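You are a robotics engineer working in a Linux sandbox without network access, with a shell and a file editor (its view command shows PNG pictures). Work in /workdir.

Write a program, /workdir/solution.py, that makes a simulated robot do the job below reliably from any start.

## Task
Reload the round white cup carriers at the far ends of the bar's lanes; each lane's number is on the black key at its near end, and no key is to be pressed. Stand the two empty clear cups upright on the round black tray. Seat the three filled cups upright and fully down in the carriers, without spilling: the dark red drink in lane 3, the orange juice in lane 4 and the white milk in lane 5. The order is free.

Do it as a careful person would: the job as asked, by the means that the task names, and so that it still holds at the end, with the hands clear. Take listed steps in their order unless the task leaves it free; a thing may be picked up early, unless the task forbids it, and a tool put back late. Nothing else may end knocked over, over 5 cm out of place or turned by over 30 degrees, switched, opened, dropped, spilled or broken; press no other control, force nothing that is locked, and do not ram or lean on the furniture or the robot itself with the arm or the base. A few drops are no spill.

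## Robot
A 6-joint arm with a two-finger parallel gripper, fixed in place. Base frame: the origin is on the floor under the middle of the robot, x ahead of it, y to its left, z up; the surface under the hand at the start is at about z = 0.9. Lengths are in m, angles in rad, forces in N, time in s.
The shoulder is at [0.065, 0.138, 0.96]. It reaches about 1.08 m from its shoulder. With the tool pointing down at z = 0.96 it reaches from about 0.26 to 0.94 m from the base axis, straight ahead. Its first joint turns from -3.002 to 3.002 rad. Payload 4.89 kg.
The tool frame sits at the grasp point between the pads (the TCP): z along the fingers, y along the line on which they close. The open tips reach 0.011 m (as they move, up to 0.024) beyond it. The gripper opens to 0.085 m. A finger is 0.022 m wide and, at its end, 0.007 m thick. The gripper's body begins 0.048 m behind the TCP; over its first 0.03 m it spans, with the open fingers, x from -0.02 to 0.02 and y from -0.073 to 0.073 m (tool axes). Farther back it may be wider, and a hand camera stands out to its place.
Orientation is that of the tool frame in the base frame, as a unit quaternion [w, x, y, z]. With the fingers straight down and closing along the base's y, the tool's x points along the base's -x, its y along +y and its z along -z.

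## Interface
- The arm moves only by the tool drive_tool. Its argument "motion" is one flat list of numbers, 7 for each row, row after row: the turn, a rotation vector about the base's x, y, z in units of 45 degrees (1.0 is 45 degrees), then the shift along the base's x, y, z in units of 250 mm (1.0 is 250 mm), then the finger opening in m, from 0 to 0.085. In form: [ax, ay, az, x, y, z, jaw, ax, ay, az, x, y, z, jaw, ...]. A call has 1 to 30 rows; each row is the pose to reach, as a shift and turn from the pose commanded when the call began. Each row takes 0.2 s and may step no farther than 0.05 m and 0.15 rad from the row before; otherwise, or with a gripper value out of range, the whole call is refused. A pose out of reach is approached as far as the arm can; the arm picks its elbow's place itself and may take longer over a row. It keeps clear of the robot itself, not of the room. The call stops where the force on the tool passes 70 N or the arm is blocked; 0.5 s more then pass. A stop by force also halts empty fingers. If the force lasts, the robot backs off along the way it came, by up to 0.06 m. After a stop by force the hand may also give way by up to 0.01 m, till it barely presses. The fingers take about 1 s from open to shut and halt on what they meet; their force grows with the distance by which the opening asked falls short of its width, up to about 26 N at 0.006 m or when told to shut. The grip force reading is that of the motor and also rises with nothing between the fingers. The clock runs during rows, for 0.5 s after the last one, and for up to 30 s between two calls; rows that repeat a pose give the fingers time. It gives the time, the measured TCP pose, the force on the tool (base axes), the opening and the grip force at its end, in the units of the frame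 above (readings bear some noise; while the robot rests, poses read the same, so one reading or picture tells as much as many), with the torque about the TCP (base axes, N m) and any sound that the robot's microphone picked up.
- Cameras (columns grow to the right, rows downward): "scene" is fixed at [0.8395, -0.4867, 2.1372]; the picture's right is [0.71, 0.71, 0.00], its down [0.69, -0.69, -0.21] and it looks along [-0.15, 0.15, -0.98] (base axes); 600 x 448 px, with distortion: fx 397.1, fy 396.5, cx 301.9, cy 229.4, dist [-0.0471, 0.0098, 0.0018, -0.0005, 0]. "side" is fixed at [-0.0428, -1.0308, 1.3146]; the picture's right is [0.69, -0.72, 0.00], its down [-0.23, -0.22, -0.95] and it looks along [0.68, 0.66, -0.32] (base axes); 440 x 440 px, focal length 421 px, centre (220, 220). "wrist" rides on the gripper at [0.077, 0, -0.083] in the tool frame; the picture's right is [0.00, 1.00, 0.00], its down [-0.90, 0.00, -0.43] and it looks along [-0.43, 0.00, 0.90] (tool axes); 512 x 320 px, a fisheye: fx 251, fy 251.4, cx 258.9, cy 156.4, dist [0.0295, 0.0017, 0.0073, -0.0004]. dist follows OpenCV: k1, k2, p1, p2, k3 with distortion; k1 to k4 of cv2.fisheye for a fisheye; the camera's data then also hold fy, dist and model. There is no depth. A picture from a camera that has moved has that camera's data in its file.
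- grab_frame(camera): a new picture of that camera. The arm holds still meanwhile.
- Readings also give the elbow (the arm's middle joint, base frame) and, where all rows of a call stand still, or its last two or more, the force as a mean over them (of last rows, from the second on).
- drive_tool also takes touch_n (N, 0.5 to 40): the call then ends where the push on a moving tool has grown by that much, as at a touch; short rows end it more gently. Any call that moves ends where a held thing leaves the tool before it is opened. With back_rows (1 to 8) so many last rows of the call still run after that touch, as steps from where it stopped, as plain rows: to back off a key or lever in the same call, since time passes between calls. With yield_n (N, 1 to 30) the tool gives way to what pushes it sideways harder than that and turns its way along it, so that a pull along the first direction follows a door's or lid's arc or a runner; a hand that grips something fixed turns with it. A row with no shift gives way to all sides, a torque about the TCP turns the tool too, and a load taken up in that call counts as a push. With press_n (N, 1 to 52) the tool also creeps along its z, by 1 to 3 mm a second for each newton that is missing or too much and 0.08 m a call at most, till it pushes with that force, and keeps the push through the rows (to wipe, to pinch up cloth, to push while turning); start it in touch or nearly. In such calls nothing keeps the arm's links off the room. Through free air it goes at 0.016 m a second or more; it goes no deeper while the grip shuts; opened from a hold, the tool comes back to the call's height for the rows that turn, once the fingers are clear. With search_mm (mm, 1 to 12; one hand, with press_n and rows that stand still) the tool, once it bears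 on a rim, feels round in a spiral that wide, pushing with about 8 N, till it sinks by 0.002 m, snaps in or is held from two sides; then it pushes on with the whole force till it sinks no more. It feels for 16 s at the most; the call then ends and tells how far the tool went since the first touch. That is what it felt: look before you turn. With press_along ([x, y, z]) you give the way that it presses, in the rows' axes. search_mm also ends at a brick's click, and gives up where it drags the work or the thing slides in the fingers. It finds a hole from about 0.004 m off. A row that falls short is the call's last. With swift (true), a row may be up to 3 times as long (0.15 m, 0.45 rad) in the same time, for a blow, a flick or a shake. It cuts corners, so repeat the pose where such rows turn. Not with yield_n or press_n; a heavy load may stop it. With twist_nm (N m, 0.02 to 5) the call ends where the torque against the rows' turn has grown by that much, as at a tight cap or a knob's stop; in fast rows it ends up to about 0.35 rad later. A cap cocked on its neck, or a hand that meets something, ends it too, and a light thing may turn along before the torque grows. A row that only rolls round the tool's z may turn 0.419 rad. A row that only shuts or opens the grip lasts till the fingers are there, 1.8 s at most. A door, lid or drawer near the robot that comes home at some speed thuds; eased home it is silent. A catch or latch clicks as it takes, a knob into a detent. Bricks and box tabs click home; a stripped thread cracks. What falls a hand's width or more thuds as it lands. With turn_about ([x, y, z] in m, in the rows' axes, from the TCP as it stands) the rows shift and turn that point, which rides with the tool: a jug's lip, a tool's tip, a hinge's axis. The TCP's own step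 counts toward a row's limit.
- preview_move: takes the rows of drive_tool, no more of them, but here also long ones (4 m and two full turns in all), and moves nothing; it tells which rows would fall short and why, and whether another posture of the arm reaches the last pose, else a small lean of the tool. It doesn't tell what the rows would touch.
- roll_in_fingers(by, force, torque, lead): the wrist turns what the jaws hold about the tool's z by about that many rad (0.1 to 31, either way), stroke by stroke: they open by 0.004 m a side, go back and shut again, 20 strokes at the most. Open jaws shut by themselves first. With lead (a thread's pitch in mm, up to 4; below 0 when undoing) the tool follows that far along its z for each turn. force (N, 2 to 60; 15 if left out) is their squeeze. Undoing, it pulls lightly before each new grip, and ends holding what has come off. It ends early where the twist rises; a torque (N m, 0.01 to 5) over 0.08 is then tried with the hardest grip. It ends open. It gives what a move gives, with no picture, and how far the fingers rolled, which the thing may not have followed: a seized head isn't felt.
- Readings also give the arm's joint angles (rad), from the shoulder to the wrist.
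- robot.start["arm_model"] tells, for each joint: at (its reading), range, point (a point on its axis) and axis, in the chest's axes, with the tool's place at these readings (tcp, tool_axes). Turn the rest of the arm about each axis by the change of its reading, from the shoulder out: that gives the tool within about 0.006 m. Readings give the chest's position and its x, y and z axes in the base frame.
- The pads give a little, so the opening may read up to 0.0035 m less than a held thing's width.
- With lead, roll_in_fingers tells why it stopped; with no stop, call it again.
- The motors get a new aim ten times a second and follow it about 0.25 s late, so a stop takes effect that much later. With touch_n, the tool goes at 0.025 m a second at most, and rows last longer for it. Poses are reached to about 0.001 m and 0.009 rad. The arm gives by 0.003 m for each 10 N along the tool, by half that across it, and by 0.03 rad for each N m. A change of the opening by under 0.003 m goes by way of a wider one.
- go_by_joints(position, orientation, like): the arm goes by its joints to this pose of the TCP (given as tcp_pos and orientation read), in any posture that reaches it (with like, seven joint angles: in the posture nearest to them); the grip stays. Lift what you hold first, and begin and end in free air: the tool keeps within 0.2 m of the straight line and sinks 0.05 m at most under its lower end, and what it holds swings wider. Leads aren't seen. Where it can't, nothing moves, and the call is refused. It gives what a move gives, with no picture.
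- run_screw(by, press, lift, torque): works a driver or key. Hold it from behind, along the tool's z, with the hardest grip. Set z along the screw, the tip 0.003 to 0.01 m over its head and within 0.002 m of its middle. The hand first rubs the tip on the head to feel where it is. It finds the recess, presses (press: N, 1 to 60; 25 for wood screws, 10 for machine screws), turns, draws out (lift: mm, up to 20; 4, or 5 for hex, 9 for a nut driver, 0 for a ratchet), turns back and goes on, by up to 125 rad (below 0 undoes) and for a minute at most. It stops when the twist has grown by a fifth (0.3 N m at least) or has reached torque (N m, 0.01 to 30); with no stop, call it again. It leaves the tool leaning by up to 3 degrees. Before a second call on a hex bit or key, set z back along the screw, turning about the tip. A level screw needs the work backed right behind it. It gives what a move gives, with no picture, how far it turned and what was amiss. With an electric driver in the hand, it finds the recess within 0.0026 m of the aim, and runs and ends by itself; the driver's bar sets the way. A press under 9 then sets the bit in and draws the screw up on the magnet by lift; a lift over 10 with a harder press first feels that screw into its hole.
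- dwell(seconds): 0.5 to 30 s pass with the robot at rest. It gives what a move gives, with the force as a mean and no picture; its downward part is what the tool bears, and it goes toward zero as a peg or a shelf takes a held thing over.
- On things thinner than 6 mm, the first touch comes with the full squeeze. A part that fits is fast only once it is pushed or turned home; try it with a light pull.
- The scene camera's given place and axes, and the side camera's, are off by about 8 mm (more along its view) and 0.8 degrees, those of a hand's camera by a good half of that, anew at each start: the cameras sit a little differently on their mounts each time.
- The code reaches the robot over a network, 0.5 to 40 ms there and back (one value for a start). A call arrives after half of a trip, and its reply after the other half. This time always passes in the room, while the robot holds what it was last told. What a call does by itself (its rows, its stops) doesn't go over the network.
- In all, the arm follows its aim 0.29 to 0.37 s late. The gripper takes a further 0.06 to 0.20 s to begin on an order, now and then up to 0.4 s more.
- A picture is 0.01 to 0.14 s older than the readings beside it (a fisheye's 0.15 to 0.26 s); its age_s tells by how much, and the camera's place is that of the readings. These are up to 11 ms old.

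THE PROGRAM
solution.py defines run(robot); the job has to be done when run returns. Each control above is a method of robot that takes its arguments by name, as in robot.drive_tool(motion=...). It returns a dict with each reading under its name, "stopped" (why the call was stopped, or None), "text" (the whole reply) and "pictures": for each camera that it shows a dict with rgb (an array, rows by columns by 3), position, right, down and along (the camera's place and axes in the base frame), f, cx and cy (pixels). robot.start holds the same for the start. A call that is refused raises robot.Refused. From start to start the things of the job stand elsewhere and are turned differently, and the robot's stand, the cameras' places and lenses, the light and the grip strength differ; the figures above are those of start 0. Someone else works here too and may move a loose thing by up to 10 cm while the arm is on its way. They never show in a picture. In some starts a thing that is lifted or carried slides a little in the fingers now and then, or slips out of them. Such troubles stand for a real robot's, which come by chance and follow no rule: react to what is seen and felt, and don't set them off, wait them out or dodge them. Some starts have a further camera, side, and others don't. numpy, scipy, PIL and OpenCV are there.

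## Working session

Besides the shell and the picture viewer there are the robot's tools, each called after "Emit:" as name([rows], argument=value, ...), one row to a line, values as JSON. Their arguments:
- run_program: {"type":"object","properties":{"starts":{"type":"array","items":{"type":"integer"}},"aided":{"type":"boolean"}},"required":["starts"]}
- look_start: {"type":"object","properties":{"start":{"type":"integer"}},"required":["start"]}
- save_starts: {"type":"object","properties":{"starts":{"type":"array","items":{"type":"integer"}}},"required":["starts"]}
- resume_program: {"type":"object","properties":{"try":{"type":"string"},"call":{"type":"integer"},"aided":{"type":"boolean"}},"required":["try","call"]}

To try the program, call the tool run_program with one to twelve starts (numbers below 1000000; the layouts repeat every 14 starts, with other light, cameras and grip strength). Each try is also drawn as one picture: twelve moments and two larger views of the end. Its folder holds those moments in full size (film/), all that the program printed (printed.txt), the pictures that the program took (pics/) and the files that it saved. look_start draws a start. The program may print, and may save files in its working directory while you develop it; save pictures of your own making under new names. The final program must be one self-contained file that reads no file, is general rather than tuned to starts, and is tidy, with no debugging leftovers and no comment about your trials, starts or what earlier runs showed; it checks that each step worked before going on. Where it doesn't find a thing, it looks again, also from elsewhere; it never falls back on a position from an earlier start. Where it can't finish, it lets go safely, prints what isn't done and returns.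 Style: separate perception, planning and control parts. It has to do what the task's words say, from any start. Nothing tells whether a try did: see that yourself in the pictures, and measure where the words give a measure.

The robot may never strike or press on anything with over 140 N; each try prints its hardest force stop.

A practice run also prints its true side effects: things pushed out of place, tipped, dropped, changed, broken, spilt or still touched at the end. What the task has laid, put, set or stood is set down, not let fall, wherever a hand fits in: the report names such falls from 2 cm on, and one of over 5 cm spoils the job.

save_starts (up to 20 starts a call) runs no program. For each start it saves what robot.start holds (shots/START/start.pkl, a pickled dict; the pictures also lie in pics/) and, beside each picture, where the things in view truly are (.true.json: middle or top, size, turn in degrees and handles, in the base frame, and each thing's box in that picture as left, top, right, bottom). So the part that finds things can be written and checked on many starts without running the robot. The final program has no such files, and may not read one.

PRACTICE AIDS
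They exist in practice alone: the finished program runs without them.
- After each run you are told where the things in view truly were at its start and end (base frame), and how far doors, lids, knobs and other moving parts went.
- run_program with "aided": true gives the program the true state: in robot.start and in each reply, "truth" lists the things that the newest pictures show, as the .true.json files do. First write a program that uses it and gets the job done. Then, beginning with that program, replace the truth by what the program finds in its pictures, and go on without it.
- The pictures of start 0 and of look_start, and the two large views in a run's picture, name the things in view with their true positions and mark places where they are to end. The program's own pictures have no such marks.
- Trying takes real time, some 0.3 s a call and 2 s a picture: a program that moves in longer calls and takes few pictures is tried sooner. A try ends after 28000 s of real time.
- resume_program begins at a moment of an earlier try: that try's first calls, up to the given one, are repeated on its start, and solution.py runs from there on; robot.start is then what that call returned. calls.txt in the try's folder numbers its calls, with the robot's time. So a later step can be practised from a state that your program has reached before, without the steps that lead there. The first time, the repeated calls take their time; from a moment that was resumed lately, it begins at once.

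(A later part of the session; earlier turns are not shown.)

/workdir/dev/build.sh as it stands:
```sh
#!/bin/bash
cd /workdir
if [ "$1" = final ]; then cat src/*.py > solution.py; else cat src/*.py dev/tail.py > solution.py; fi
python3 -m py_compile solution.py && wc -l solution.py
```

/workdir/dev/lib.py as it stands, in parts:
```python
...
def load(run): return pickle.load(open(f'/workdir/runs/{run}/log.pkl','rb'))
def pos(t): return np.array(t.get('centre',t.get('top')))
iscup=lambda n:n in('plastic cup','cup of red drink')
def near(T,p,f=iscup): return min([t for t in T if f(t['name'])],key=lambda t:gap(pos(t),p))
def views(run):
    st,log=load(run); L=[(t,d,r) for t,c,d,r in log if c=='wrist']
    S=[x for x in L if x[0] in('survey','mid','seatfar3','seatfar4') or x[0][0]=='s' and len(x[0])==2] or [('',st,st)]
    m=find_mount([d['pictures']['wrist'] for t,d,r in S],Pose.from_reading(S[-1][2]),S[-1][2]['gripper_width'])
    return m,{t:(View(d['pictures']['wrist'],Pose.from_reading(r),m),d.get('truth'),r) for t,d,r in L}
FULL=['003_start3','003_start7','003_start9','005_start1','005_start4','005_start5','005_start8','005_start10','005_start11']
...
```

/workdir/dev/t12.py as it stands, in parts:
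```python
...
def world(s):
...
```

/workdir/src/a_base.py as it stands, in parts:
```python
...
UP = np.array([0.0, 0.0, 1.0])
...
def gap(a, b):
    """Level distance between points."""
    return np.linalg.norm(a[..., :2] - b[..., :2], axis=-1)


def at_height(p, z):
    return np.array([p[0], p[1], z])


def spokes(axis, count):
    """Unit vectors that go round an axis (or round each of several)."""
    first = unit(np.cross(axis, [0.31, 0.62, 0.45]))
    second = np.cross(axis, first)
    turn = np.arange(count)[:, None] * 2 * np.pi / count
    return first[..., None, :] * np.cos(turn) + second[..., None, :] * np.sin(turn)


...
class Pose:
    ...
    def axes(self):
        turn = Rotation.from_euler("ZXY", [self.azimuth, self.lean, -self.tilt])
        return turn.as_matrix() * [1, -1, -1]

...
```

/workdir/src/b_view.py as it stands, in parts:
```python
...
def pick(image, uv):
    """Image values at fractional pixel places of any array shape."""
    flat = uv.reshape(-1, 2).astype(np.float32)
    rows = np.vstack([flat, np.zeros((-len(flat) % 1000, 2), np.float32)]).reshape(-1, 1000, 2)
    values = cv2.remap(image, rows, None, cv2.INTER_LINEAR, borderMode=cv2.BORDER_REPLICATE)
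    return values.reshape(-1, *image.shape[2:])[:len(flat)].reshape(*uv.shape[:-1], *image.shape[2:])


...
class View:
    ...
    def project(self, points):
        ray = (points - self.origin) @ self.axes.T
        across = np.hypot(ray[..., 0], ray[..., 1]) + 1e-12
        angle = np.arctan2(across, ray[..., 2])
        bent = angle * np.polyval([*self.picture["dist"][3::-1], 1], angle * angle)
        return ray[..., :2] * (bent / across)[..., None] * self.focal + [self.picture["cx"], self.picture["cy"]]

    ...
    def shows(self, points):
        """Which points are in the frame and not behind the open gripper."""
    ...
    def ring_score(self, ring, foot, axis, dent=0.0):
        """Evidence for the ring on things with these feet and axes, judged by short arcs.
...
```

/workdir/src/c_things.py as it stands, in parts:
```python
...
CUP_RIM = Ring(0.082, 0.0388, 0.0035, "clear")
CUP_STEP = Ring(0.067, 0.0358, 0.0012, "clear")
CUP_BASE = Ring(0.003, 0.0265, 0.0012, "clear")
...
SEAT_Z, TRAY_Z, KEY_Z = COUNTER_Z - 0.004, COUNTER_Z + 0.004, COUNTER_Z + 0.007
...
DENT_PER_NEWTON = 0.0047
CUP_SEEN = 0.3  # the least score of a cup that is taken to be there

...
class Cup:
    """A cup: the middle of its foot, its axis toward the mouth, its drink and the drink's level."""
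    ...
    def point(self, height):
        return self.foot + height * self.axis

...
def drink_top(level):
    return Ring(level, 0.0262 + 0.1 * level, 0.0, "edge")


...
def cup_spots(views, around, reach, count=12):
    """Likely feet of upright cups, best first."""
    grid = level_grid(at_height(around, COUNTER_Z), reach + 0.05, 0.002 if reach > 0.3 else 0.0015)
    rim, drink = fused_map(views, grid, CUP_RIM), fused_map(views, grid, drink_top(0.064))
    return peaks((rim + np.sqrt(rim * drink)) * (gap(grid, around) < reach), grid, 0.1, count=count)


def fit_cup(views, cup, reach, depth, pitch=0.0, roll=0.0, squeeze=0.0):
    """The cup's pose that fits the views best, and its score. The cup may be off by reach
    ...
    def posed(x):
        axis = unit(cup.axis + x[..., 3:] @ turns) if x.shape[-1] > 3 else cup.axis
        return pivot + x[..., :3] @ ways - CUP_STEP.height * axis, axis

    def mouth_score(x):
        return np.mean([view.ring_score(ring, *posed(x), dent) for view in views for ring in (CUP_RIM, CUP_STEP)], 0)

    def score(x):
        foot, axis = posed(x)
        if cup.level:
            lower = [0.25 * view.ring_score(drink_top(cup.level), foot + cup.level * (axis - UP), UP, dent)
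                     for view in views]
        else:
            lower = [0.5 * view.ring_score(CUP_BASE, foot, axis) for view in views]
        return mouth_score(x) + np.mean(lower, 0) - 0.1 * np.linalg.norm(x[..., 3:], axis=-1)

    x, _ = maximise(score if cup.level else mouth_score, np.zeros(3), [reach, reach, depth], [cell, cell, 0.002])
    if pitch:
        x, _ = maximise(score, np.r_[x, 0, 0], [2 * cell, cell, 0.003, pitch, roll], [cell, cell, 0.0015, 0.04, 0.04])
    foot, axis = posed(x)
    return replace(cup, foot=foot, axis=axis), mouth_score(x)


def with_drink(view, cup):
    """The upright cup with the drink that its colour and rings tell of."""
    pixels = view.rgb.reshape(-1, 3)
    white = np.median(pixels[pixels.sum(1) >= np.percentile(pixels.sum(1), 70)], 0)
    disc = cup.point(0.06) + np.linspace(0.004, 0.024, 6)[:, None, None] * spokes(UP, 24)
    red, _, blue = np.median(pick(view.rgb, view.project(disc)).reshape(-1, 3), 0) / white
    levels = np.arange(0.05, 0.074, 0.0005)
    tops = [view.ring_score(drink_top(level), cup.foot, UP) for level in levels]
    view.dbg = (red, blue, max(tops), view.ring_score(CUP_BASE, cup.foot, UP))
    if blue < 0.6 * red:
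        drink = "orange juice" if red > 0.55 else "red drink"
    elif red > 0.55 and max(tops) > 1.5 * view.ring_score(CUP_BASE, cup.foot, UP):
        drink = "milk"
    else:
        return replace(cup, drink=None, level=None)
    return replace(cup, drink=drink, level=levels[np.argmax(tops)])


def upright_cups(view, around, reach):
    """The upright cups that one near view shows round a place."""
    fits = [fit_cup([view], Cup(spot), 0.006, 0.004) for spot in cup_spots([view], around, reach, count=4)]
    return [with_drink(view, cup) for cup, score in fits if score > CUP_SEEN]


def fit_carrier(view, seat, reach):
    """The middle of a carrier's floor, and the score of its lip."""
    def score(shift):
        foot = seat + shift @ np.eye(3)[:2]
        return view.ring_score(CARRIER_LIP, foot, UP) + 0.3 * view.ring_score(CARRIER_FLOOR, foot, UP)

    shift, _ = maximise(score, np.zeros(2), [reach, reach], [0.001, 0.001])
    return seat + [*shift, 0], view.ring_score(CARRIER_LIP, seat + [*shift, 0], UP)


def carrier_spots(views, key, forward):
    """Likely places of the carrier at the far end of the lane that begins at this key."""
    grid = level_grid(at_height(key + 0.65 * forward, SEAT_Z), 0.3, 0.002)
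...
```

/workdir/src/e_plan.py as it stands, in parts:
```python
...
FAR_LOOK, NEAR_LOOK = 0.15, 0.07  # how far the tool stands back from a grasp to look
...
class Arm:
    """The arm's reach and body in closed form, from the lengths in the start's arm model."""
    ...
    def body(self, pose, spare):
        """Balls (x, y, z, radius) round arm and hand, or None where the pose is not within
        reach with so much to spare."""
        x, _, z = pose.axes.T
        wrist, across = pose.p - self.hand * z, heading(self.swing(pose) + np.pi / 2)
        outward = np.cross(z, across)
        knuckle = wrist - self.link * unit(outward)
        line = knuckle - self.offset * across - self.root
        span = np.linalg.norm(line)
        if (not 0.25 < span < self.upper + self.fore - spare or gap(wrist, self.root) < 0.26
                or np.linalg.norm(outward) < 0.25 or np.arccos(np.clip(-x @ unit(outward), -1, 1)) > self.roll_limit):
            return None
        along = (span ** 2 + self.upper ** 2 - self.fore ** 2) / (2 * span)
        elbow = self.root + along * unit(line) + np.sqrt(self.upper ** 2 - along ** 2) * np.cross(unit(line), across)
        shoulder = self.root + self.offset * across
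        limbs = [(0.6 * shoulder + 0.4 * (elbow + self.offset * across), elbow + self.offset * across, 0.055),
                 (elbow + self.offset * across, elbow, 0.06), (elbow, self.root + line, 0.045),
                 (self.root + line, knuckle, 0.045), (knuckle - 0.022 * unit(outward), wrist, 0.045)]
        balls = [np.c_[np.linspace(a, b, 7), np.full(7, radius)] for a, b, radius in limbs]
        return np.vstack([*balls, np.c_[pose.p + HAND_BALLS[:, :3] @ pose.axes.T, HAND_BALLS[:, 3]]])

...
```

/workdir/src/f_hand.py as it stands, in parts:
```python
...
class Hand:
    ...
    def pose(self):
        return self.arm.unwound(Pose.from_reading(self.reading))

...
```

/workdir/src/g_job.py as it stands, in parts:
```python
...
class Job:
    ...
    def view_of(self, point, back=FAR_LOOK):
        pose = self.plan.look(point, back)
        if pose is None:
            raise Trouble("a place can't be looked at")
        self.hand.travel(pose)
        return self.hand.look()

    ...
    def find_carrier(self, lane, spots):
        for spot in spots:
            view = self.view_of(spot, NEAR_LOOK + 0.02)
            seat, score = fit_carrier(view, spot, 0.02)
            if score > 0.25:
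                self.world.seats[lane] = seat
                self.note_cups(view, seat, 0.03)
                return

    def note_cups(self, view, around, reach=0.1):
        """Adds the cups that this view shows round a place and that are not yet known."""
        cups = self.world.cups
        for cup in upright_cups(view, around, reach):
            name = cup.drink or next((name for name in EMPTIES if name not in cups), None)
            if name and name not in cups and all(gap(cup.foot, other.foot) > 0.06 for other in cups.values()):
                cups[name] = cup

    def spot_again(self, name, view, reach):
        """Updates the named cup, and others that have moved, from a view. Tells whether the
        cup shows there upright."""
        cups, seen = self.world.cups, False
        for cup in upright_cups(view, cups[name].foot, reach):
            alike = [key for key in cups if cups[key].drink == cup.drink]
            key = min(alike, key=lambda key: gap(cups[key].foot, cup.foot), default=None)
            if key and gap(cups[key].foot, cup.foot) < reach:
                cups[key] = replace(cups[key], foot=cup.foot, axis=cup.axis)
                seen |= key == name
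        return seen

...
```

View /workdir/view/a.png

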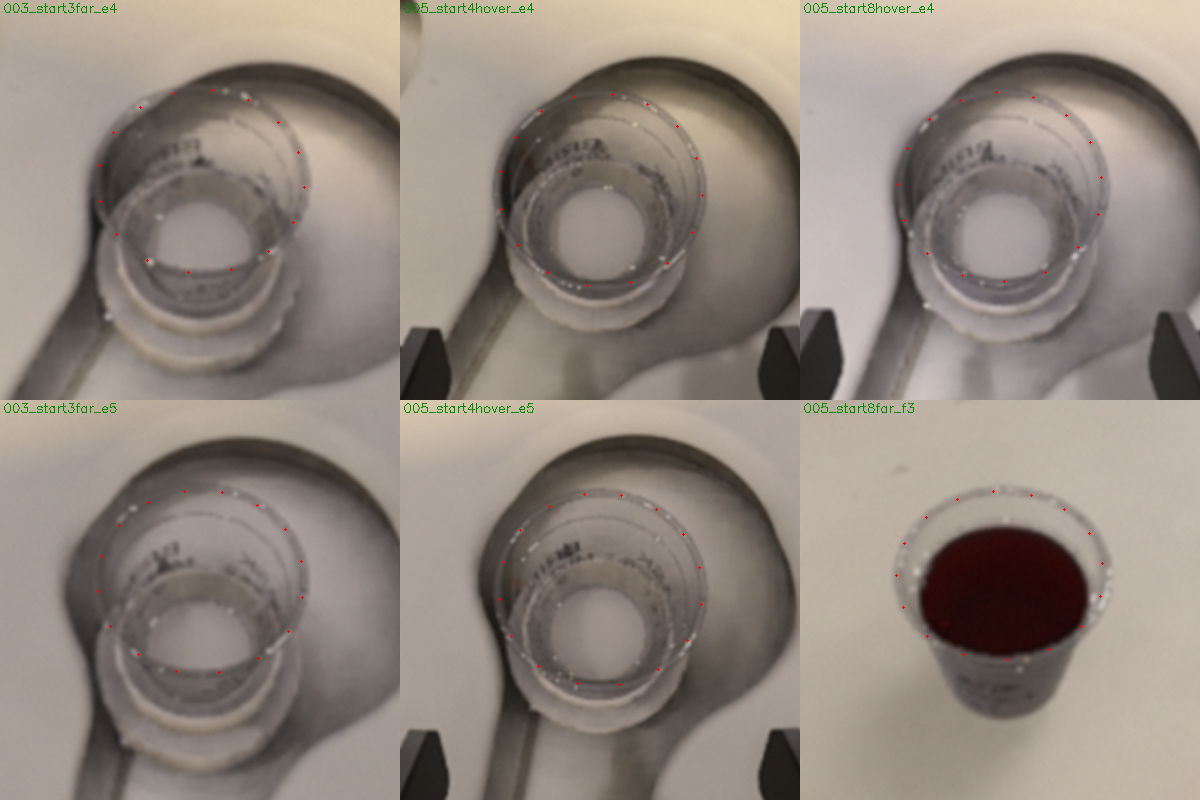

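```bash
cd /workdir/dev && cat > t16.py <<'E'
from lib import *
def row(v,seat,lab):
    s,ls=fit_carrier(v,seat+[.004,-.003,0],.015)
    cup,sc=fit_cup([v],Cup(s),.003,.002)
    rings=[v.ring_score(r,cup.foot,UP) for r in (CUP_RIM,CUP_STEP,CUP_BASE)]
    fl=np.median(pick(v.shade,v.project(s+np.linspace(.002,.018,5)[:,None,None]*spokes(UP,16))))
    print(lab,'d %.2f'%np.linalg.norm(seat-v.origin),'seat err',((s-seat)*1e3).round(1),'lip %.2f'%ls,'mouth %.2f'%sc,np.round(rings,2),'floor %.2f'%fl,((cup.foot-seat)*1e3).round(1))
for run in FULL:
    m,V=views(run)
    if run==FULL[0]: print(list(V)); print({t['name'] for t in V['seat3'][1]})
    for tag in ('seat3','seat4','seat5','far_e4','hover_e4','far_e5','hover_e5'):
        if tag not in V: continue
        v,T,r=V[tag]
        c=near(T,v.pose.p+.1*v.pose.axes[:,2],lambda n:'carrier' in n or 'holder' in n or 'seat' in n)
        row(v,at_height(pos(c),SEAT_Z),run+' '+tag)
E
python3 t16.py 2>&1 | head -80
```

```text
['survey', 'keyfar3', 'key3', 'keyfar4', 'key4', 'keyfar5', 'key5', 'mid', 'far_e5', 'hover_e5', 'close_e5', 'in_e5', 'lift_e5', 'over_e5', 'down_e5', 'after_e5', 'far_e4', 'hover_e4', 'close_e4', 'in_e4', 'lift_e4', 'over_e4', 'down_e4', 'after_e4', 'seatfar5', 'seat5', 'seatfar4', 'seat4', 'seatfar3', 'seat3', 'far_f3', 'hover_f3', 'close_f3', 'in_f3', 'lift_f3', 'over_f3', 'down_f3', 'after_f3', 'far_f5', 'hover_f5', 'close_f5', 'in_f5', 'lift_f5', 'over_f5', 'down_f5', 'after_f5', 'far_f4', 'hover_f4', 'close_f4', 'in_f4', 'lift_f4', 'over_f4', 'down_f4', 'after_f4']
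{'round tray', 'third cup carrier', 'second cup carrier', 'fourth lane cup seat', 'plastic cup', 'fourth cup carrier', 'cup of red drink', 'fifth lane cup seat', 'third lane cup seat'}
003_start3 seat3 d 0.22 seat err [-0.6  0.1  0. ] lip 0.73 mouth 0.04 [0.07 0.01 0.  ] floor -0.07 [-3.7 -1.  -2.9]
003_start3 seat4 d 0.22 seat err [-0.3  0.5  0. ] lip 0.76 mouth 0.07 [0.1  0.04 0.  ] floor -0.16 [ 0.9 -2.4  0.7]
003_start3 seat5 d 0.22 seat err [0.4 0.5 0. ] lip 0.72 mouth 0.08 [0.15 0.   0.  ] floor -0.09 [ 1.   4.2 -0.7]
003_start3 far_e4 d 0.31 seat err [-0.3  0.4  0. ] lip 0.49 mouth 0.13 [0.14 0.13 0.06] floor -0.15 [ 0.4 -0.6  0.1]
003_start3 hover_e4 d 0.26 seat err [-0.8  0.3  0. ] lip 0.59 mouth 0.18 [0.18 0.19 0.01] floor -0.15 [ 1.5  0.3 -1.9]
003_start3 far_e5 d 0.31 seat err [0.  0.6 0. ] lip 0.62 mouth 0.29 [0.36 0.22 0.01] floor -0.12 [-3.   0.7  6.1]
003_start3 hover_e5 d 0.26 seat err [0.3 0.3 0. ] lip 0.67 mouth 0.38 [0.51 0.24 0.03] floor -0.10 [-0.9  0.7  2.3]
003_start7 seat3 d 0.22 seat err [-0.9  1.   0. ] lip 0.76 mouth 0.04 [0.07 0.   0.  ] floor -0.10 [-0.2 -1.9  2.4]
003_start7 seat4 d 0.22 seat err [-0.4  1.3  0. ] lip 0.75 mouth 0.06 [0.09 0.04 0.  ] floor -0.19 [-3.3  0.6 -1.3]
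003_start7 seat5 d 0.22 seat err [0.4 1.1 0. ] lip 0.75 mouth 0.08 [0.15 0.01 0.  ] floor -0.08 [-0.5  4.7  6.5]
003_start7 far_e4 d 0.31 seat err [-1.2  2.   0. ] lip 0.59 mouth 0.24 [0.28 0.2  0.06] floor -0.17 [-0.4  1.   0.3]
003_start7 hover_e4 d 0.26 seat err [-0.6  1.3  0. ] lip 0.63 mouth 0.25 [0.29 0.21 0.02] floor -0.16 [-0.8  0.7  1.5]
003_start7 far_e5 d 0.31 seat err [0.  1.6 0. ] lip 0.63 mouth 0.34 [0.33 0.34 0.05] floor -0.12 [-0.5  1.3  1.7]
003_start7 hover_e5 d 0.25 seat err [0.3 1.6 0. ] lip 0.70 mouth 0.37 [0.47 0.27 0.05] floor -0.09 [0.1 1.3 0.5]
003_start9 seat3 d 0.22 seat err [-0.1 -0.1  0. ] lip 0.79 mouth 0.05 [0.1 0.  0. ] floor -0.07 [-1.8 -1.6  0.8]
003_start9 seat4 d 0.22 seat err [-0.6  0.   0. ] lip 0.81 mouth 0.07 [0.09 0.05 0.  ] floor -0.16 [-2.4 -2.4 -2.7]
003_start9 seat5 d 0.22 seat err [-0.8  0.   0. ] lip 0.79 mouth 0.08 [0.14 0.01 0.  ] floor -0.07 [0.4 1.  2.3]
003_start9 far_e4 d 0.30 seat err [-0.5 -0.1  0. ] lip 0.69 mouth 0.18 [0.09 0.28 0.08] floor -0.16 [ 1.1  0.2 -1.8]
003_start9 hover_e4 d 0.25 seat err [-0.9 -0.3  0. ] lip 0.69 mouth 0.27 [0.24 0.31 0.03] floor -0.15 [-0.4 -0.1  1. ]
003_start9 far_e5 d 0.31 seat err [-0.6 -0.4  0. ] lip 0.71 mouth 0.28 [0.39 0.17 0.06] floor -0.13 [-2.5 -0.4  4.1]
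003_start9 hover_e5 d 0.25 seat err [-1.1 -0.3  0. ] lip 0.74 mouth 0.41 [0.49 0.33 0.02] floor -0.10 [-1.3  0.4  1.1]
005_start1 seat3 d 0.22 seat err [-0.6 -0.1  0. ] lip 0.76 mouth 0.04 [0.08 0.01 0.  ] floor -0.07 [-2.2 -1.8 -3.9]
005_start1 seat4 d 0.22 seat err [-0.8 -0.3  0. ] lip 0.78 mouth 0.05 [0.08 0.02 0.  ] floor -0.17 [-4.1  2.2 -1.4]
005_start1 seat5 d 0.22 seat err [-0.8 -0.3  0. ] lip 0.80 mouth 0.06 [0.11 0.02 0.01] floor -0.05 [-2.9  4.  -1. ]
005_start1 far_e4 d 0.30 seat err [-1.6 -0.1  0. ] lip 0.58 mouth 0.22 [0.27 0.17 0.1 ] floor -0.18 [-2.  -0.   2.9]
005_start1 hover_e4 d 0.25 seat err [-1.7 -0.5  0. ] lip 0.70 mouth 0.26 [0.2  0.32 0.03] floor -0.16 [-1.  -0.3  0.8]
005_start1 far_e5 d 0.31 seat err [-1.7 -0.5  0. ] lip 0.70 mouth 0.32 [0.37 0.28 0.04] floor -0.12 [-3.   0.7  3.8]
005_start1 hover_e5 d 0.25 seat err [-1.5 -0.3  0. ] lip 0.77 mouth 0.40 [0.53 0.27 0.04] floor -0.09 [-1.1  0.6  0.4]
005_start4 seat3 d 0.22 seat err [-1.1  0.7  0. ] lip 0.75 mouth 0.09 [0.06 0.11 0.  ] floor -0.14 [-4.1  0.  -4.1]
005_start4 seat4 d 0.22 seat err [-1.   0.8  0. ] lip 0.78 mouth 0.07 [0.03 0.11 0.  ] floor -0.25 [-3.6 -0.3  2.4]
005_start4 seat5 d 0.22 seat err [-0.5  1.   0. ] lip 0.77 mouth 0.08 [0.09 0.07 0.  ] floor -0.16 [-3.  -0.2 -2.5]
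005_start4 far_e4 d 0.31 seat err [-1.6  1.3  0. ] lip 0.67 mouth 0.19 [0.19 0.19 0.01] floor -0.17 [ 1.7  1.6 -3. ]
005_start4 hover_e4 d 0.25 seat err [-1.4  0.9  0. ] lip 0.67 mouth 0.18 [0.13 0.23 0.  ] floor -0.20 [ 0.4  0.5 -0.9]
005_start4 far_e5 d 0.31 seat err [-1.7  1.1  0. ] lip 0.67 mouth 0.28 [0.41 0.14 0.02] floor -0.13 [-2.5  1.   3.7]
005_start4 hover_e5 d 0.25 seat err [-1.2  0.8  0. ] lip 0.68 mouth 0.33 [0.46 0.19 0.01] floor -0.13 [-0.6  0.2  1.5]
005_start5 seat3 d 0.22 seat err [-0.4  0.1  0. ] lip 0.78 mouth 0.04 [0.08 0.01 0.  ] floor -0.06 [-3.  -3.9 -3.8]
005_start5 seat4 d 0.22 seat err [-0.1  0.3  0. ] lip 0.81 mouth 0.04 [0.08 0.   0.  ] floor -0.13 [-2.6  0.  -2.4]
005_start5 seat5 d 0.22 seat err [-0.8  0.1  0. ] lip 0.79 mouth 0.06 [0.11 0.01 0.  ] floor -0.05 [-0.8 -0.8  1.2]
005_start5 far_e4 d 0.31 seat err [-0.8 -0.1  0. ] lip 0.62 mouth 0.24 [0.23 0.25 0.07] floor -0.14 [0.4 0.6 0.1]
005_start5 hover_e4 d 0.25 seat err [-0.5  0.4  0. ] lip 0.66 mouth 0.23 [0.15 0.31 0.02] floor -0.13 [-2.  -0.6  2.8]
005_start5 far_e5 d 0.30 seat err [-0.1  0.3  0. ] lip 0.68 mouth 0.30 [0.45 0.16 0.02] floor -0.11 [-2.6 -0.5  4.3]
005_start5 hover_e5 d 0.25 seat err [-0.6 -0.3  0. ] lip 0.71 mouth 0.36 [0.41 0.31 0.14] floor -0.09 [-0.4 -0.5  1.4]
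005_start8 seat3 d 0.23 seat err [ 0.  -0.1  0. ] lip 0.68 mouth 0.03 [0.04 0.01 0.  ] floor -0.07 [-2.1 -2.4 -3.7]
005_start8 seat4 d 0.23 seat err [ 0.1 -0.5  0. ] lip 0.73 mouth 0.05 [0.09 0.01 0.  ] floor -0.13 [-2.  -1.9 -1.1]
005_start8 seat5 d 0.23 seat err [-0.1 -0.8  0. ] lip 0.69 mouth 0.03 [0.05 0.01 0.  ] floor -0.04 [-1.8  1.7 -3.3]
005_start8 far_e4 d 0.32 seat err [-0.4 -0.6  0. ] lip 0.47 mouth 0.12 [0.15 0.09 0.08] floor -0.18 [ 0.4 -0.1  0.1]
005_start8 hover_e4 d 0.26 seat err [-0.1 -0.8  0. ] lip 0.62 mouth 0.18 [0.19 0.16 0.02] floor -0.16 [-0.8 -1.1  1.3]
005_start8 far_e5 d 0.32 seat err [-0.6 -1.1  0. ] lip 0.63 mouth 0.21 [0.2  0.23 0.02] floor -0.15 [-1.3 -1.   2.5]
005_start8 hover_e5 d 0.26 seat err [-0.6 -0.6  0. ] lip 0.68 mouth 0.32 [0.48 0.15 0.03] floor -0.09 [-1.  -0.5  1.4]
005_start10 seat3 d 0.23 seat err [0.1 0.4 0. ] lip 0.76 mouth 0.04 [0.04 0.04 0.  ] floor -0.08 [-3.3 -4.3  0.4]
005_start10 seat4 d 0.23 seat err [0.  0.4 0. ] lip 0.78 mouth 0.07 [0.09 0.06 0.  ] floor -0.18 [-0.8 -3.9 -0.4]
005_start10 seat5 d 0.23 seat err [0.4 0.6 0. ] lip 0.77 mouth 0.04 [0.09 0.   0.  ] floor -0.10 [0.4 2.4 2.2]
005_start10 far_e4 d 0.32 seat err [0.9 0.4 0. ] lip 0.61 mouth 0.17 [0.18 0.17 0.03] floor -0.16 [-1.9 -0.8  4.6]
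005_start10 hover_e4 d 0.26 seat err [0.  0.3 0. ] lip 0.66 mouth 0.25 [0.26 0.25 0.02] floor -0.16 [-0.6 -0.   1.6]
005_start10 far_e5 d 0.32 seat err [0.6 0.3 0. ] lip 0.64 mouth 0.19 [0.27 0.11 0.12] floor -0.12 [ 3.4  1.7 -1.6]
005_start10 hover_e5 d 0.26 seat err [0.6 0.1 0. ] lip 0.74 mouth 0.39 [0.56 0.23 0.03] floor -0.10 [-1.2  0.7  3.6]
005_start11 seat3 d 0.22 seat err [-0.2 -0.5  0. ] lip 0.78 mouth 0.04 [0.07 0.02 0.  ] floor -0.08 [-2.4  0.1  0.7]
005_start11 seat4 d 0.22 seat err [-0.6 -0.5  0. ] lip 0.79 mouth 0.06 [0.1  0.03 0.  ] floor -0.16 [ 2.2 -2.7 -1.9]
005_start11 seat5 d 0.22 seat err [-0.6 -0.8  0. ] lip 0.77 mouth 0.08 [0.15 0.01 0.01] floor -0.08 [2.5 0.8 3.6]
005_start11 far_e4 d 0.30 seat err [-0.6 -1.5  0. ] lip 0.58 mouth 0.16 [0.17 0.14 0.06] floor -0.16 [-1.2 -1.6  1.1]
005_start11 hover_e4 d 0.25 seat err [-0.4 -1.1  0. ] lip 0.65 mouth 0.23 [0.1  0.36 0.01] floor -0.15 [ 0.2 -0.9 -0.6]
005_start11 far_e5 d 0.30 seat err [-0.9 -1.6  0. ] lip 0.65 mouth 0.31 [0.4  0.22 0.  ] floor -0.12 [-4.1 -0.8  5.8]
005_start11 hover_e5 d 0.25 seat err [-1.2 -1.   0. ] lip 0.66 mouth 0.36 [0.38 0.34 0.03] floor -0.10 [-0.2 -0.6  0.4]
```

```bash
cd /workdir && python3 - <<'E'
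import re
def sub(f,a,b):
    s=open(f).read(); assert a in s,(f,a); open(f,'w').write(s.replace(a,b,1))
c='src/c_things.py'
sub(c,'CUP_SEEN = 0.3  # the least score of a cup that is taken to be there','CUP_SEEN, CUP_FOUND = 0.125, 0.24  # the least score of a cup where one is expected, and elsewhere')
sub(c,'''    def score(x):
        foot, axis = posed(x)
        if cup.level:
            lower = [0.25 * view.ring_score(drink_top(cup.level), foot + cup.level * (axis - UP), UP, dent)
                     for view in views]
        else:
            lower = [0.5 * view.ring_score(CUP_BASE, foot, axis) for view in views]
        return mouth_score(x) + np.mean(lower, 0) - 0.1 * np.linalg.norm(x[..., 3:], axis=-1)
''','''    def score(x):
        foot, axis = posed(x)
        if cup.level:
            lower = [0.25 * view.ring_score(drink_top(cup.level), foot + cup.level * (axis - UP), UP, dent)
                     for view in views]
        else:
            lower = [0.5 * view.ring_score(CUP_BASE, foot, axis) for view in views]
        return mouth_score(x) + np.mean(lower, 0) - 0.1 * np.linalg.norm(x[..., 3:], axis=-1)
''')
sub(c,'''    return replace(cup, foot=foot, axis=axis), mouth_score(x)
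''','''    return replace(cup, foot=foot, axis=axis), score(x)
''')
s=open(c).read()
i=s.index('def with_drink'); j=s.index('def fit_carrier')
s=s[:i]+'''def with_drink(view, cup):
    """The upright cup with the drink that its colour tells of. Milk is bright and even,
    where an empty cup shows what lies under it."""
    pixels = view.rgb.reshape(-1, 3)
    white = np.median(pixels[pixels.sum(1) >= np.percentile(pixels.sum(1), 70)], 0)
    disc = cup.point(0.06) + np.linspace(0.004, 0.024, 6)[:, None, None] * spokes(UP, 24)
    colours = pick(view.rgb, view.project(disc)).reshape(-1, 3) / white
    red, _, blue = np.median(colours, 0)
    low, middle, high = np.percentile(colours.mean(1), [20, 50, 80])
    levels = np.arange(0.05, 0.074, 0.0005)
    tops = [view.ring_score(drink_top(level), cup.foot, UP) for level in levels]
    view.dbg = (red, blue, (high - low) / middle, max(tops))
    if blue < 0.66 * red:
        drink = "orange juice" if red > 0.55 else "red drink"
    elif red - (high - low) / middle > 0.63 and max(tops) > 0.2:
        drink = "milk"
    else:
        return replace(cup, drink=None, level=None)
    return replace(cup, drink=drink, level=levels[np.argmax(tops)])


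def upright_cups(view, around, reach, expected=()):
    """The upright cups that one near view shows round a place, clearest first. Expected are
    the feet of cups that may well be there."""
    fits = []
    spots = [(foot, CUP_SEEN) for foot in expected if gap(foot, around) < reach]
    for spot, least in spots + [(foot, CUP_FOUND) for foot in cup_spots([view], around, reach, count=4)]:
        cup = with_drink(view, fit_cup([view], Cup(spot), 0.005, 0.003)[0])
        cup, score = fit_cup([view], cup, 0.002, 0.002)
        if score > least:
            fits.append((score, cup))
    cups = [cup for _, cup in sorted(fits, key=lambda fit: -fit[0])]
    return [cup for i, cup in enumerate(cups) if all(gap(cup.foot, other.foot) > 0.06 for other in cups[:i])]


'''+s[j:]
open(c,'w').write(s)
sub('src/e_plan.py','gap(wrist, self.root) < 0.26','gap(wrist, self.root) < 0.29')
g='src/g_job.py'
sub(g,'for cup in upright_cups(view, around, reach):','for cup in upright_cups(view, around, reach, self.world.seats.values()):')
sub(g,'for cup in upright_cups(view, cups[name].foot, reach):','for cup in upright_cups(view, cups[name].foot, reach, [cups[name].foot]):')
sub(g,'view = self.view_of(spot, NEAR_LOOK + 0.02)','view = self.view_of(spot, NEAR_LOOK)')
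E
cd dev && cat > t17.py <<'E'
from lib import *
G={}
for run in FULL:
    m,V=views(run)
    for tag,(v,T,r) in V.items():
        if tag.split('_')[0] in('far','hover','after') :
            for t in T:
                if not iscup(t['name']) or t['tilt']>3: continue
                p=pos(t); foot=p-[0,0,.041]
                if not v.shows(foot+.08*UP+.04*spokes(UP,8)).all() or np.linalg.norm(p-v.origin)>.45: continue
                cup=with_drink(v,fit_cup([v],Cup(foot),.004,.003)[0]); d=v.dbg
                cup,s=fit_cup([v],cup,.002,.002)
                G.setdefault((round(float(foot[2]),3),t['name'],cup.drink),[]).append([np.linalg.norm(p-v.origin),s,*d,d[0]-d[2],d[1]/d[0],gap(cup.foot,foot)*1e3])
for k,L in sorted(G.items(),key=str):
    A=np.array(L); print(k,len(L)); print('  min',A.min(0)); print('  med',np.median(A,0)); print('  max',A.max(0))
E
python3 t17.py; python3 -c "
from lib import *
st,_=load('011_start0'); a=Arm(st); print(vars(a))"
```

```text
(0.896, 'cup of red drink', 'red drink') 13
  min [ 0.21   0.426  0.153  0.024  0.097  0.727 -1.845  0.16   0.106]
  med [0.222 0.535 0.177 0.033 0.137 0.883 0.021 0.195 0.73 ]
  max [0.361 0.584 0.248 0.16  2.064 0.897 0.073 0.647 4.483]
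(0.896, 'cup of red drink', None) 1
  min [ 0.354  0.4    0.205  0.137  1.298  0.799 -1.093  0.667  2.292]
  med [ 0.354  0.4    0.205  0.137  1.298  0.799 -1.093  0.667  2.292]
  max [ 0.354  0.4    0.205  0.137  1.298  0.799 -1.093  0.667  2.292]
(0.896, 'plastic cup', 'milk') 8
  min [0.209 0.425 0.912 0.916 0.023 0.426 0.884 0.982 0.263]
  med [0.215 0.467 0.951 0.943 0.028 0.476 0.923 0.989 1.1  ]
  max [0.222 0.521 0.97  0.958 0.031 0.511 0.947 1.007 1.902]
(0.896, 'plastic cup', 'orange juice') 9
  min [0.211 0.226 0.782 0.071 0.021 0.331 0.756 0.088 0.184]
  med [0.218 0.326 0.842 0.086 0.026 0.462 0.812 0.102 1.805]
  max [0.228 0.412 0.87  0.106 0.035 0.546 0.844 0.122 5.324]
(0.896, 'plastic cup', None) 45
  min [ 0.208  0.157  0.577  0.591  0.247  0.335 -0.058  0.983  0.225]
  med [0.267 0.316 0.66  0.685 0.357 0.417 0.29  1.028 1.547]
  max [0.4   0.524 0.732 0.751 0.635 0.48  0.44  1.109 8.324]
(0.9, 'cup of red drink', 'red drink') 20
  min [ 0.208  0.376  0.157  0.028  0.069  0.769 -1.483  0.174  0.278]
  med [0.266 0.441 0.175 0.035 0.084 0.862 0.09  0.206 0.984]
  max [0.422 0.631 0.256 0.161 1.727 0.898 0.109 0.628 2.509]
(0.9, 'plastic cup', 'milk') 30
  min [0.21  0.456 0.791 0.727 0.014 0.317 0.669 0.866 0.483]
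  med [0.268 0.575 0.897 0.828 0.034 0.419 0.853 0.915 1.227]
  max [0.391 0.67  1.262 1.155 0.479 0.644 0.911 0.936 5.909]
(0.9, 'plastic cup', 'orange juice') 29
  min [0.209 0.396 0.855 0.064 0.015 0.384 0.695 0.068 0.203]
  med [0.271 0.511 0.951 0.091 0.032 0.493 0.921 0.094 1.781]
  max [0.418 0.722 1.032 0.368 0.337 0.566 0.983 0.405 5.739]
(0.904, 'plastic cup', None) 28
  min [ 0.197  0.377  0.245  0.214  0.195  0.463 -0.273  0.871  0.218]
  med [ 0.222  0.969  0.302  0.292  0.33   0.587 -0.017  0.956  1.448]
  max [0.434 1.105 0.402 0.406 0.548 0.694 0.207 1.038 5.084]
{'root': array([ 0.06, -0.  ,  0.96]), 'upper': np.float64(0.425009127217581), 'fore': np.float64(0.3920274509684056), 'hand': np.float64(0.24209999999999998), 'link': np.float64(0.09996075399842998), 'offset': np.float64(0.1339827653593104), 'roll_limit': 3.01433}
```

```bash
cd /workdir && sed -i 's/disc = cup.point(0.06) + /disc = cup.point(0.064) + /' src/c_things.py && dev/build.sh
```

```text
1206 solution.py
```

Emit:
run_program(starts=[0,8], aided=true)

```text
start 0: the program ran to its end; ended at 774 s after 384 calls; force stops 0; side effects: cup lane tipped; picture: runs/012_start0/film.png
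truly, at the start (base frame, m): plastic cup middle [1.005, 0.12, 0.937], turned -90.0 degrees; round tray middle [0.431, -0.535, 0.912], turned 89.0 degrees; plastic cup middle [1.012, -0.15, 0.937], turned -90.0 degrees; cup of red drink middle [0.711, -0.558, 0.941], turned -163.0 degrees; third lane cup seat top [0.995, 0.376, 0.896], turned -90.0 degrees; plastic cup middle [0.802, -0.671, 0.941], turned -85.0 degrees; fourth lane cup seat top [1.005, 0.12, 0.896], turned -90.0 degrees; plastic cup middle [0.872, -0.5, 0.941], turned 60.0 degrees; fifth lane cup seat top [1.012, -0.15, 0.896], turned -90.0 degrees; fourth lane key middle [0.345, 0.055, 0.904], slid to -0.0 (shut 0.0, open 0.003); third lane key middle [0.345, 0.339, 0.904], slid to -0.0 (shut 0.0, open 0.003)
truly, at the end (base frame, m): plastic cup middle [0.504, -0.551, 0.937], turned -88.0 degrees; round tray middle [0.431, -0.535, 0.912], turned 89.0 degrees; plastic cup middle [0.387, -0.587, 0.945], turned -144.0 degrees; cup of red drink middle [0.711, -0.558, 0.941], turned -163.0 degrees; third lane cup seat top [0.995, 0.376, 0.896], turned -90.0 degrees; plastic cup middle [1.003, 0.118, 0.937], turned -38.0 degrees; fourth lane cup seat top [1.005, 0.12, 0.896], turned -90.0 degrees; plastic cup middle [0.872, -0.5, 0.941], turned 60.0 degrees; fifth lane cup seat top [1.012, -0.15, 0.896], turned -90.0 degrees; third cup carrier middle [0.995, 0.376, 0.868], slid to 0.0 (shut 0.0, open 0.591); fourth cup carrier middle [1.005, 0.12, 0.868], slid to 0.0 (shut 0.0, open 0.599); second cup carrier middle [1.01, 0.625, 0.868], slid to 0.0 (shut 0.0, open 0.609)
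truly, parts that move: fourth lane key slides from 0 (shut) to 3 (open) mm: -0 at the start, -0 to -0 on the way, -0 at the end; third lane key slides from 0 (shut) to 3 (open) mm: -0 at the start, -0 to -0 on the way, -0 at the end; second lane key slides from 0 (shut) to 3 (open) mm: -0 at the start, -0 to -0 on the way, -0 at the end; third cup carrier slides from 0 (shut) to 591 (open) mm: 0 at the start, 0 to 0 on the way, 0 at the end; fourth cup carrier slides from 0 (shut) to 599 (open) mm: 0 at the start, 0 to 0 on the way, 0 at the end; fifth cup carrier slides from 0 (shut) to 605 (open) mm: 0 at the start, 0 to 0 on the way, 0 at the end; fifth lane key slides from 0 (shut) to 3 (open) mm: -0 at the start, -0 to -0 on the way, -0 at the end; bar power switch turns from 0 (shut) to 90 (open) degrees: 90 at the start, 90 to 90 on the way, 90 at the end
first empty cup: a move ended early: stopped in row 3: the held thing left the tool; the commanded pose is now the measured one
first empty cup: a cup slipped out of the fingers
first empty cup: the first empty cup was not found again
orange juice: a move ended early: stopped in row 3: the held thing left the tool; the commanded pose is now the measured one
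first empty cup: the first empty cup was not found again
second empty cup: a move ended early: stopped in row 3: the held thing left the tool; the commanded pose is now the measured one
second empty cup: a move ended early: stopped in row 3: the held thing left the tool; the commanded pose is now the measured one
milk: the fingers shut on nothing
milk: the fingers shut on nothing
milk: the fingers shut on nothing
milk: the fingers shut on nothing
milk: the fingers shut on nothing
milk: the fingers shut on nothing
milk: the fingers shut on nothing
Not done: first empty cup, red drink, milk

start 8: the program ran to its end; ended at 722 s after 365 calls; force stops 0; side effects: cup lane tipped; picture: runs/012_start8/film.png
truly, at the start (base frame, m): plastic cup middle [1.005, 0.07, 0.937], turned -90.0 degrees; round tray middle [0.463, -0.819, 0.912], turned -103.0 degrees; plastic cup middle [1.012, -0.2, 0.937], turned -90.0 degrees; cup of red drink middle [0.56, -0.457, 0.941], turned -81.0 degrees; third lane cup seat top [0.995, 0.326, 0.896], turned -90.0 degrees; plastic cup middle [0.865, -0.539, 0.941], turned 94.0 degrees; fourth lane cup seat top [1.005, 0.07, 0.896], turned -90.0 degrees; plastic cup middle [0.95, -0.427, 0.941], turned 39.0 degrees; fifth lane cup seat top [1.012, -0.2, 0.896], turned -90.0 degrees; fourth lane key middle [0.345, 0.005, 0.904], slid to -0.0 (shut 0.0, open 0.003); fifth lane key middle [0.345, -0.285, 0.904], slid to -0.0 (shut 0.0, open 0.003)
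truly, at the end (base frame, m): plastic cup middle [0.408, -0.878, 0.937], turned -159.0 degrees; round tray middle [0.463, -0.819, 0.912], turned -103.0 degrees; plastic cup middle [0.449, -0.748, 0.945], turned -148.0 degrees; cup of red drink middle [0.56, -0.457, 0.941], turned -81.0 degrees; third lane cup seat top [0.995, 0.326, 0.896], turned -90.0 degrees; plastic cup middle [1.004, 0.07, 0.937], turned 134.0 degrees; fourth lane cup seat top [1.005, 0.07, 0.896], turned -90.0 degrees; plastic cup middle [0.95, -0.427, 0.941], turned 39.0 degrees; fifth lane cup seat top [1.012, -0.2, 0.896], turned -90.0 degrees; fourth cup carrier middle [1.005, 0.07, 0.868], slid to 0.0 (shut 0.0, open 0.599); fifth cup carrier middle [1.012, -0.2, 0.868], slid to 0.0 (shut 0.0, open 0.605); third cup carrier middle [0.995, 0.326, 0.868], slid to 0.0 (shut 0.0, open 0.591)
truly, parts that move: fourth lane key slides from 0 (shut) to 3 (open) mm: -0 at the start, -0 to -0 on the way, -0 at the end; fifth lane key slides from 0 (shut) to 3 (open) mm: -0 at the start, -0 to -0 on the way, -0 at the end; third lane key slides from 0 (shut) to 3 (open) mm: -0 at the start, -0 to -0 on the way, -0 at the end; second lane key slides from 0 (shut) to 3 (open) mm: -0 at the start, -0 to -0 on the way, -0 at the end; third cup carrier slides from 0 (shut) to 591 (open) mm: 0 at the start, 0 to 0 on the way, 0 at the end; fourth cup carrier slides from 0 (shut) to 599 (open) mm: 0 at the start, 0 to 0 on the way, 0 at the end; fifth cup carrier slides from 0 (shut) to 605 (open) mm: 0 at the start, 0 to 0 on the way, 0 at the end; second cup carrier slides from 0 (shut) to 609 (open) mm: 0 at the start, 0 to 0 on the way, 0 at the end
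milk: the fingers shut on nothing
milk: the fingers shut on nothing
milk: the fingers shut on nothing
milk: the fingers shut on nothing
milk: the fingers shut on nothing
milk: the fingers shut on nothing
first empty cup: a cup slipped out of the fingers
first empty cup: a move ended early: stopped in row 3: the held thing left the tool; the commanded pose is now the measured one
first empty cup: a cup slipped out of the fingers
first empty cup: the first empty cup was not found again
Not done: first empty cup, red drink, milk
```

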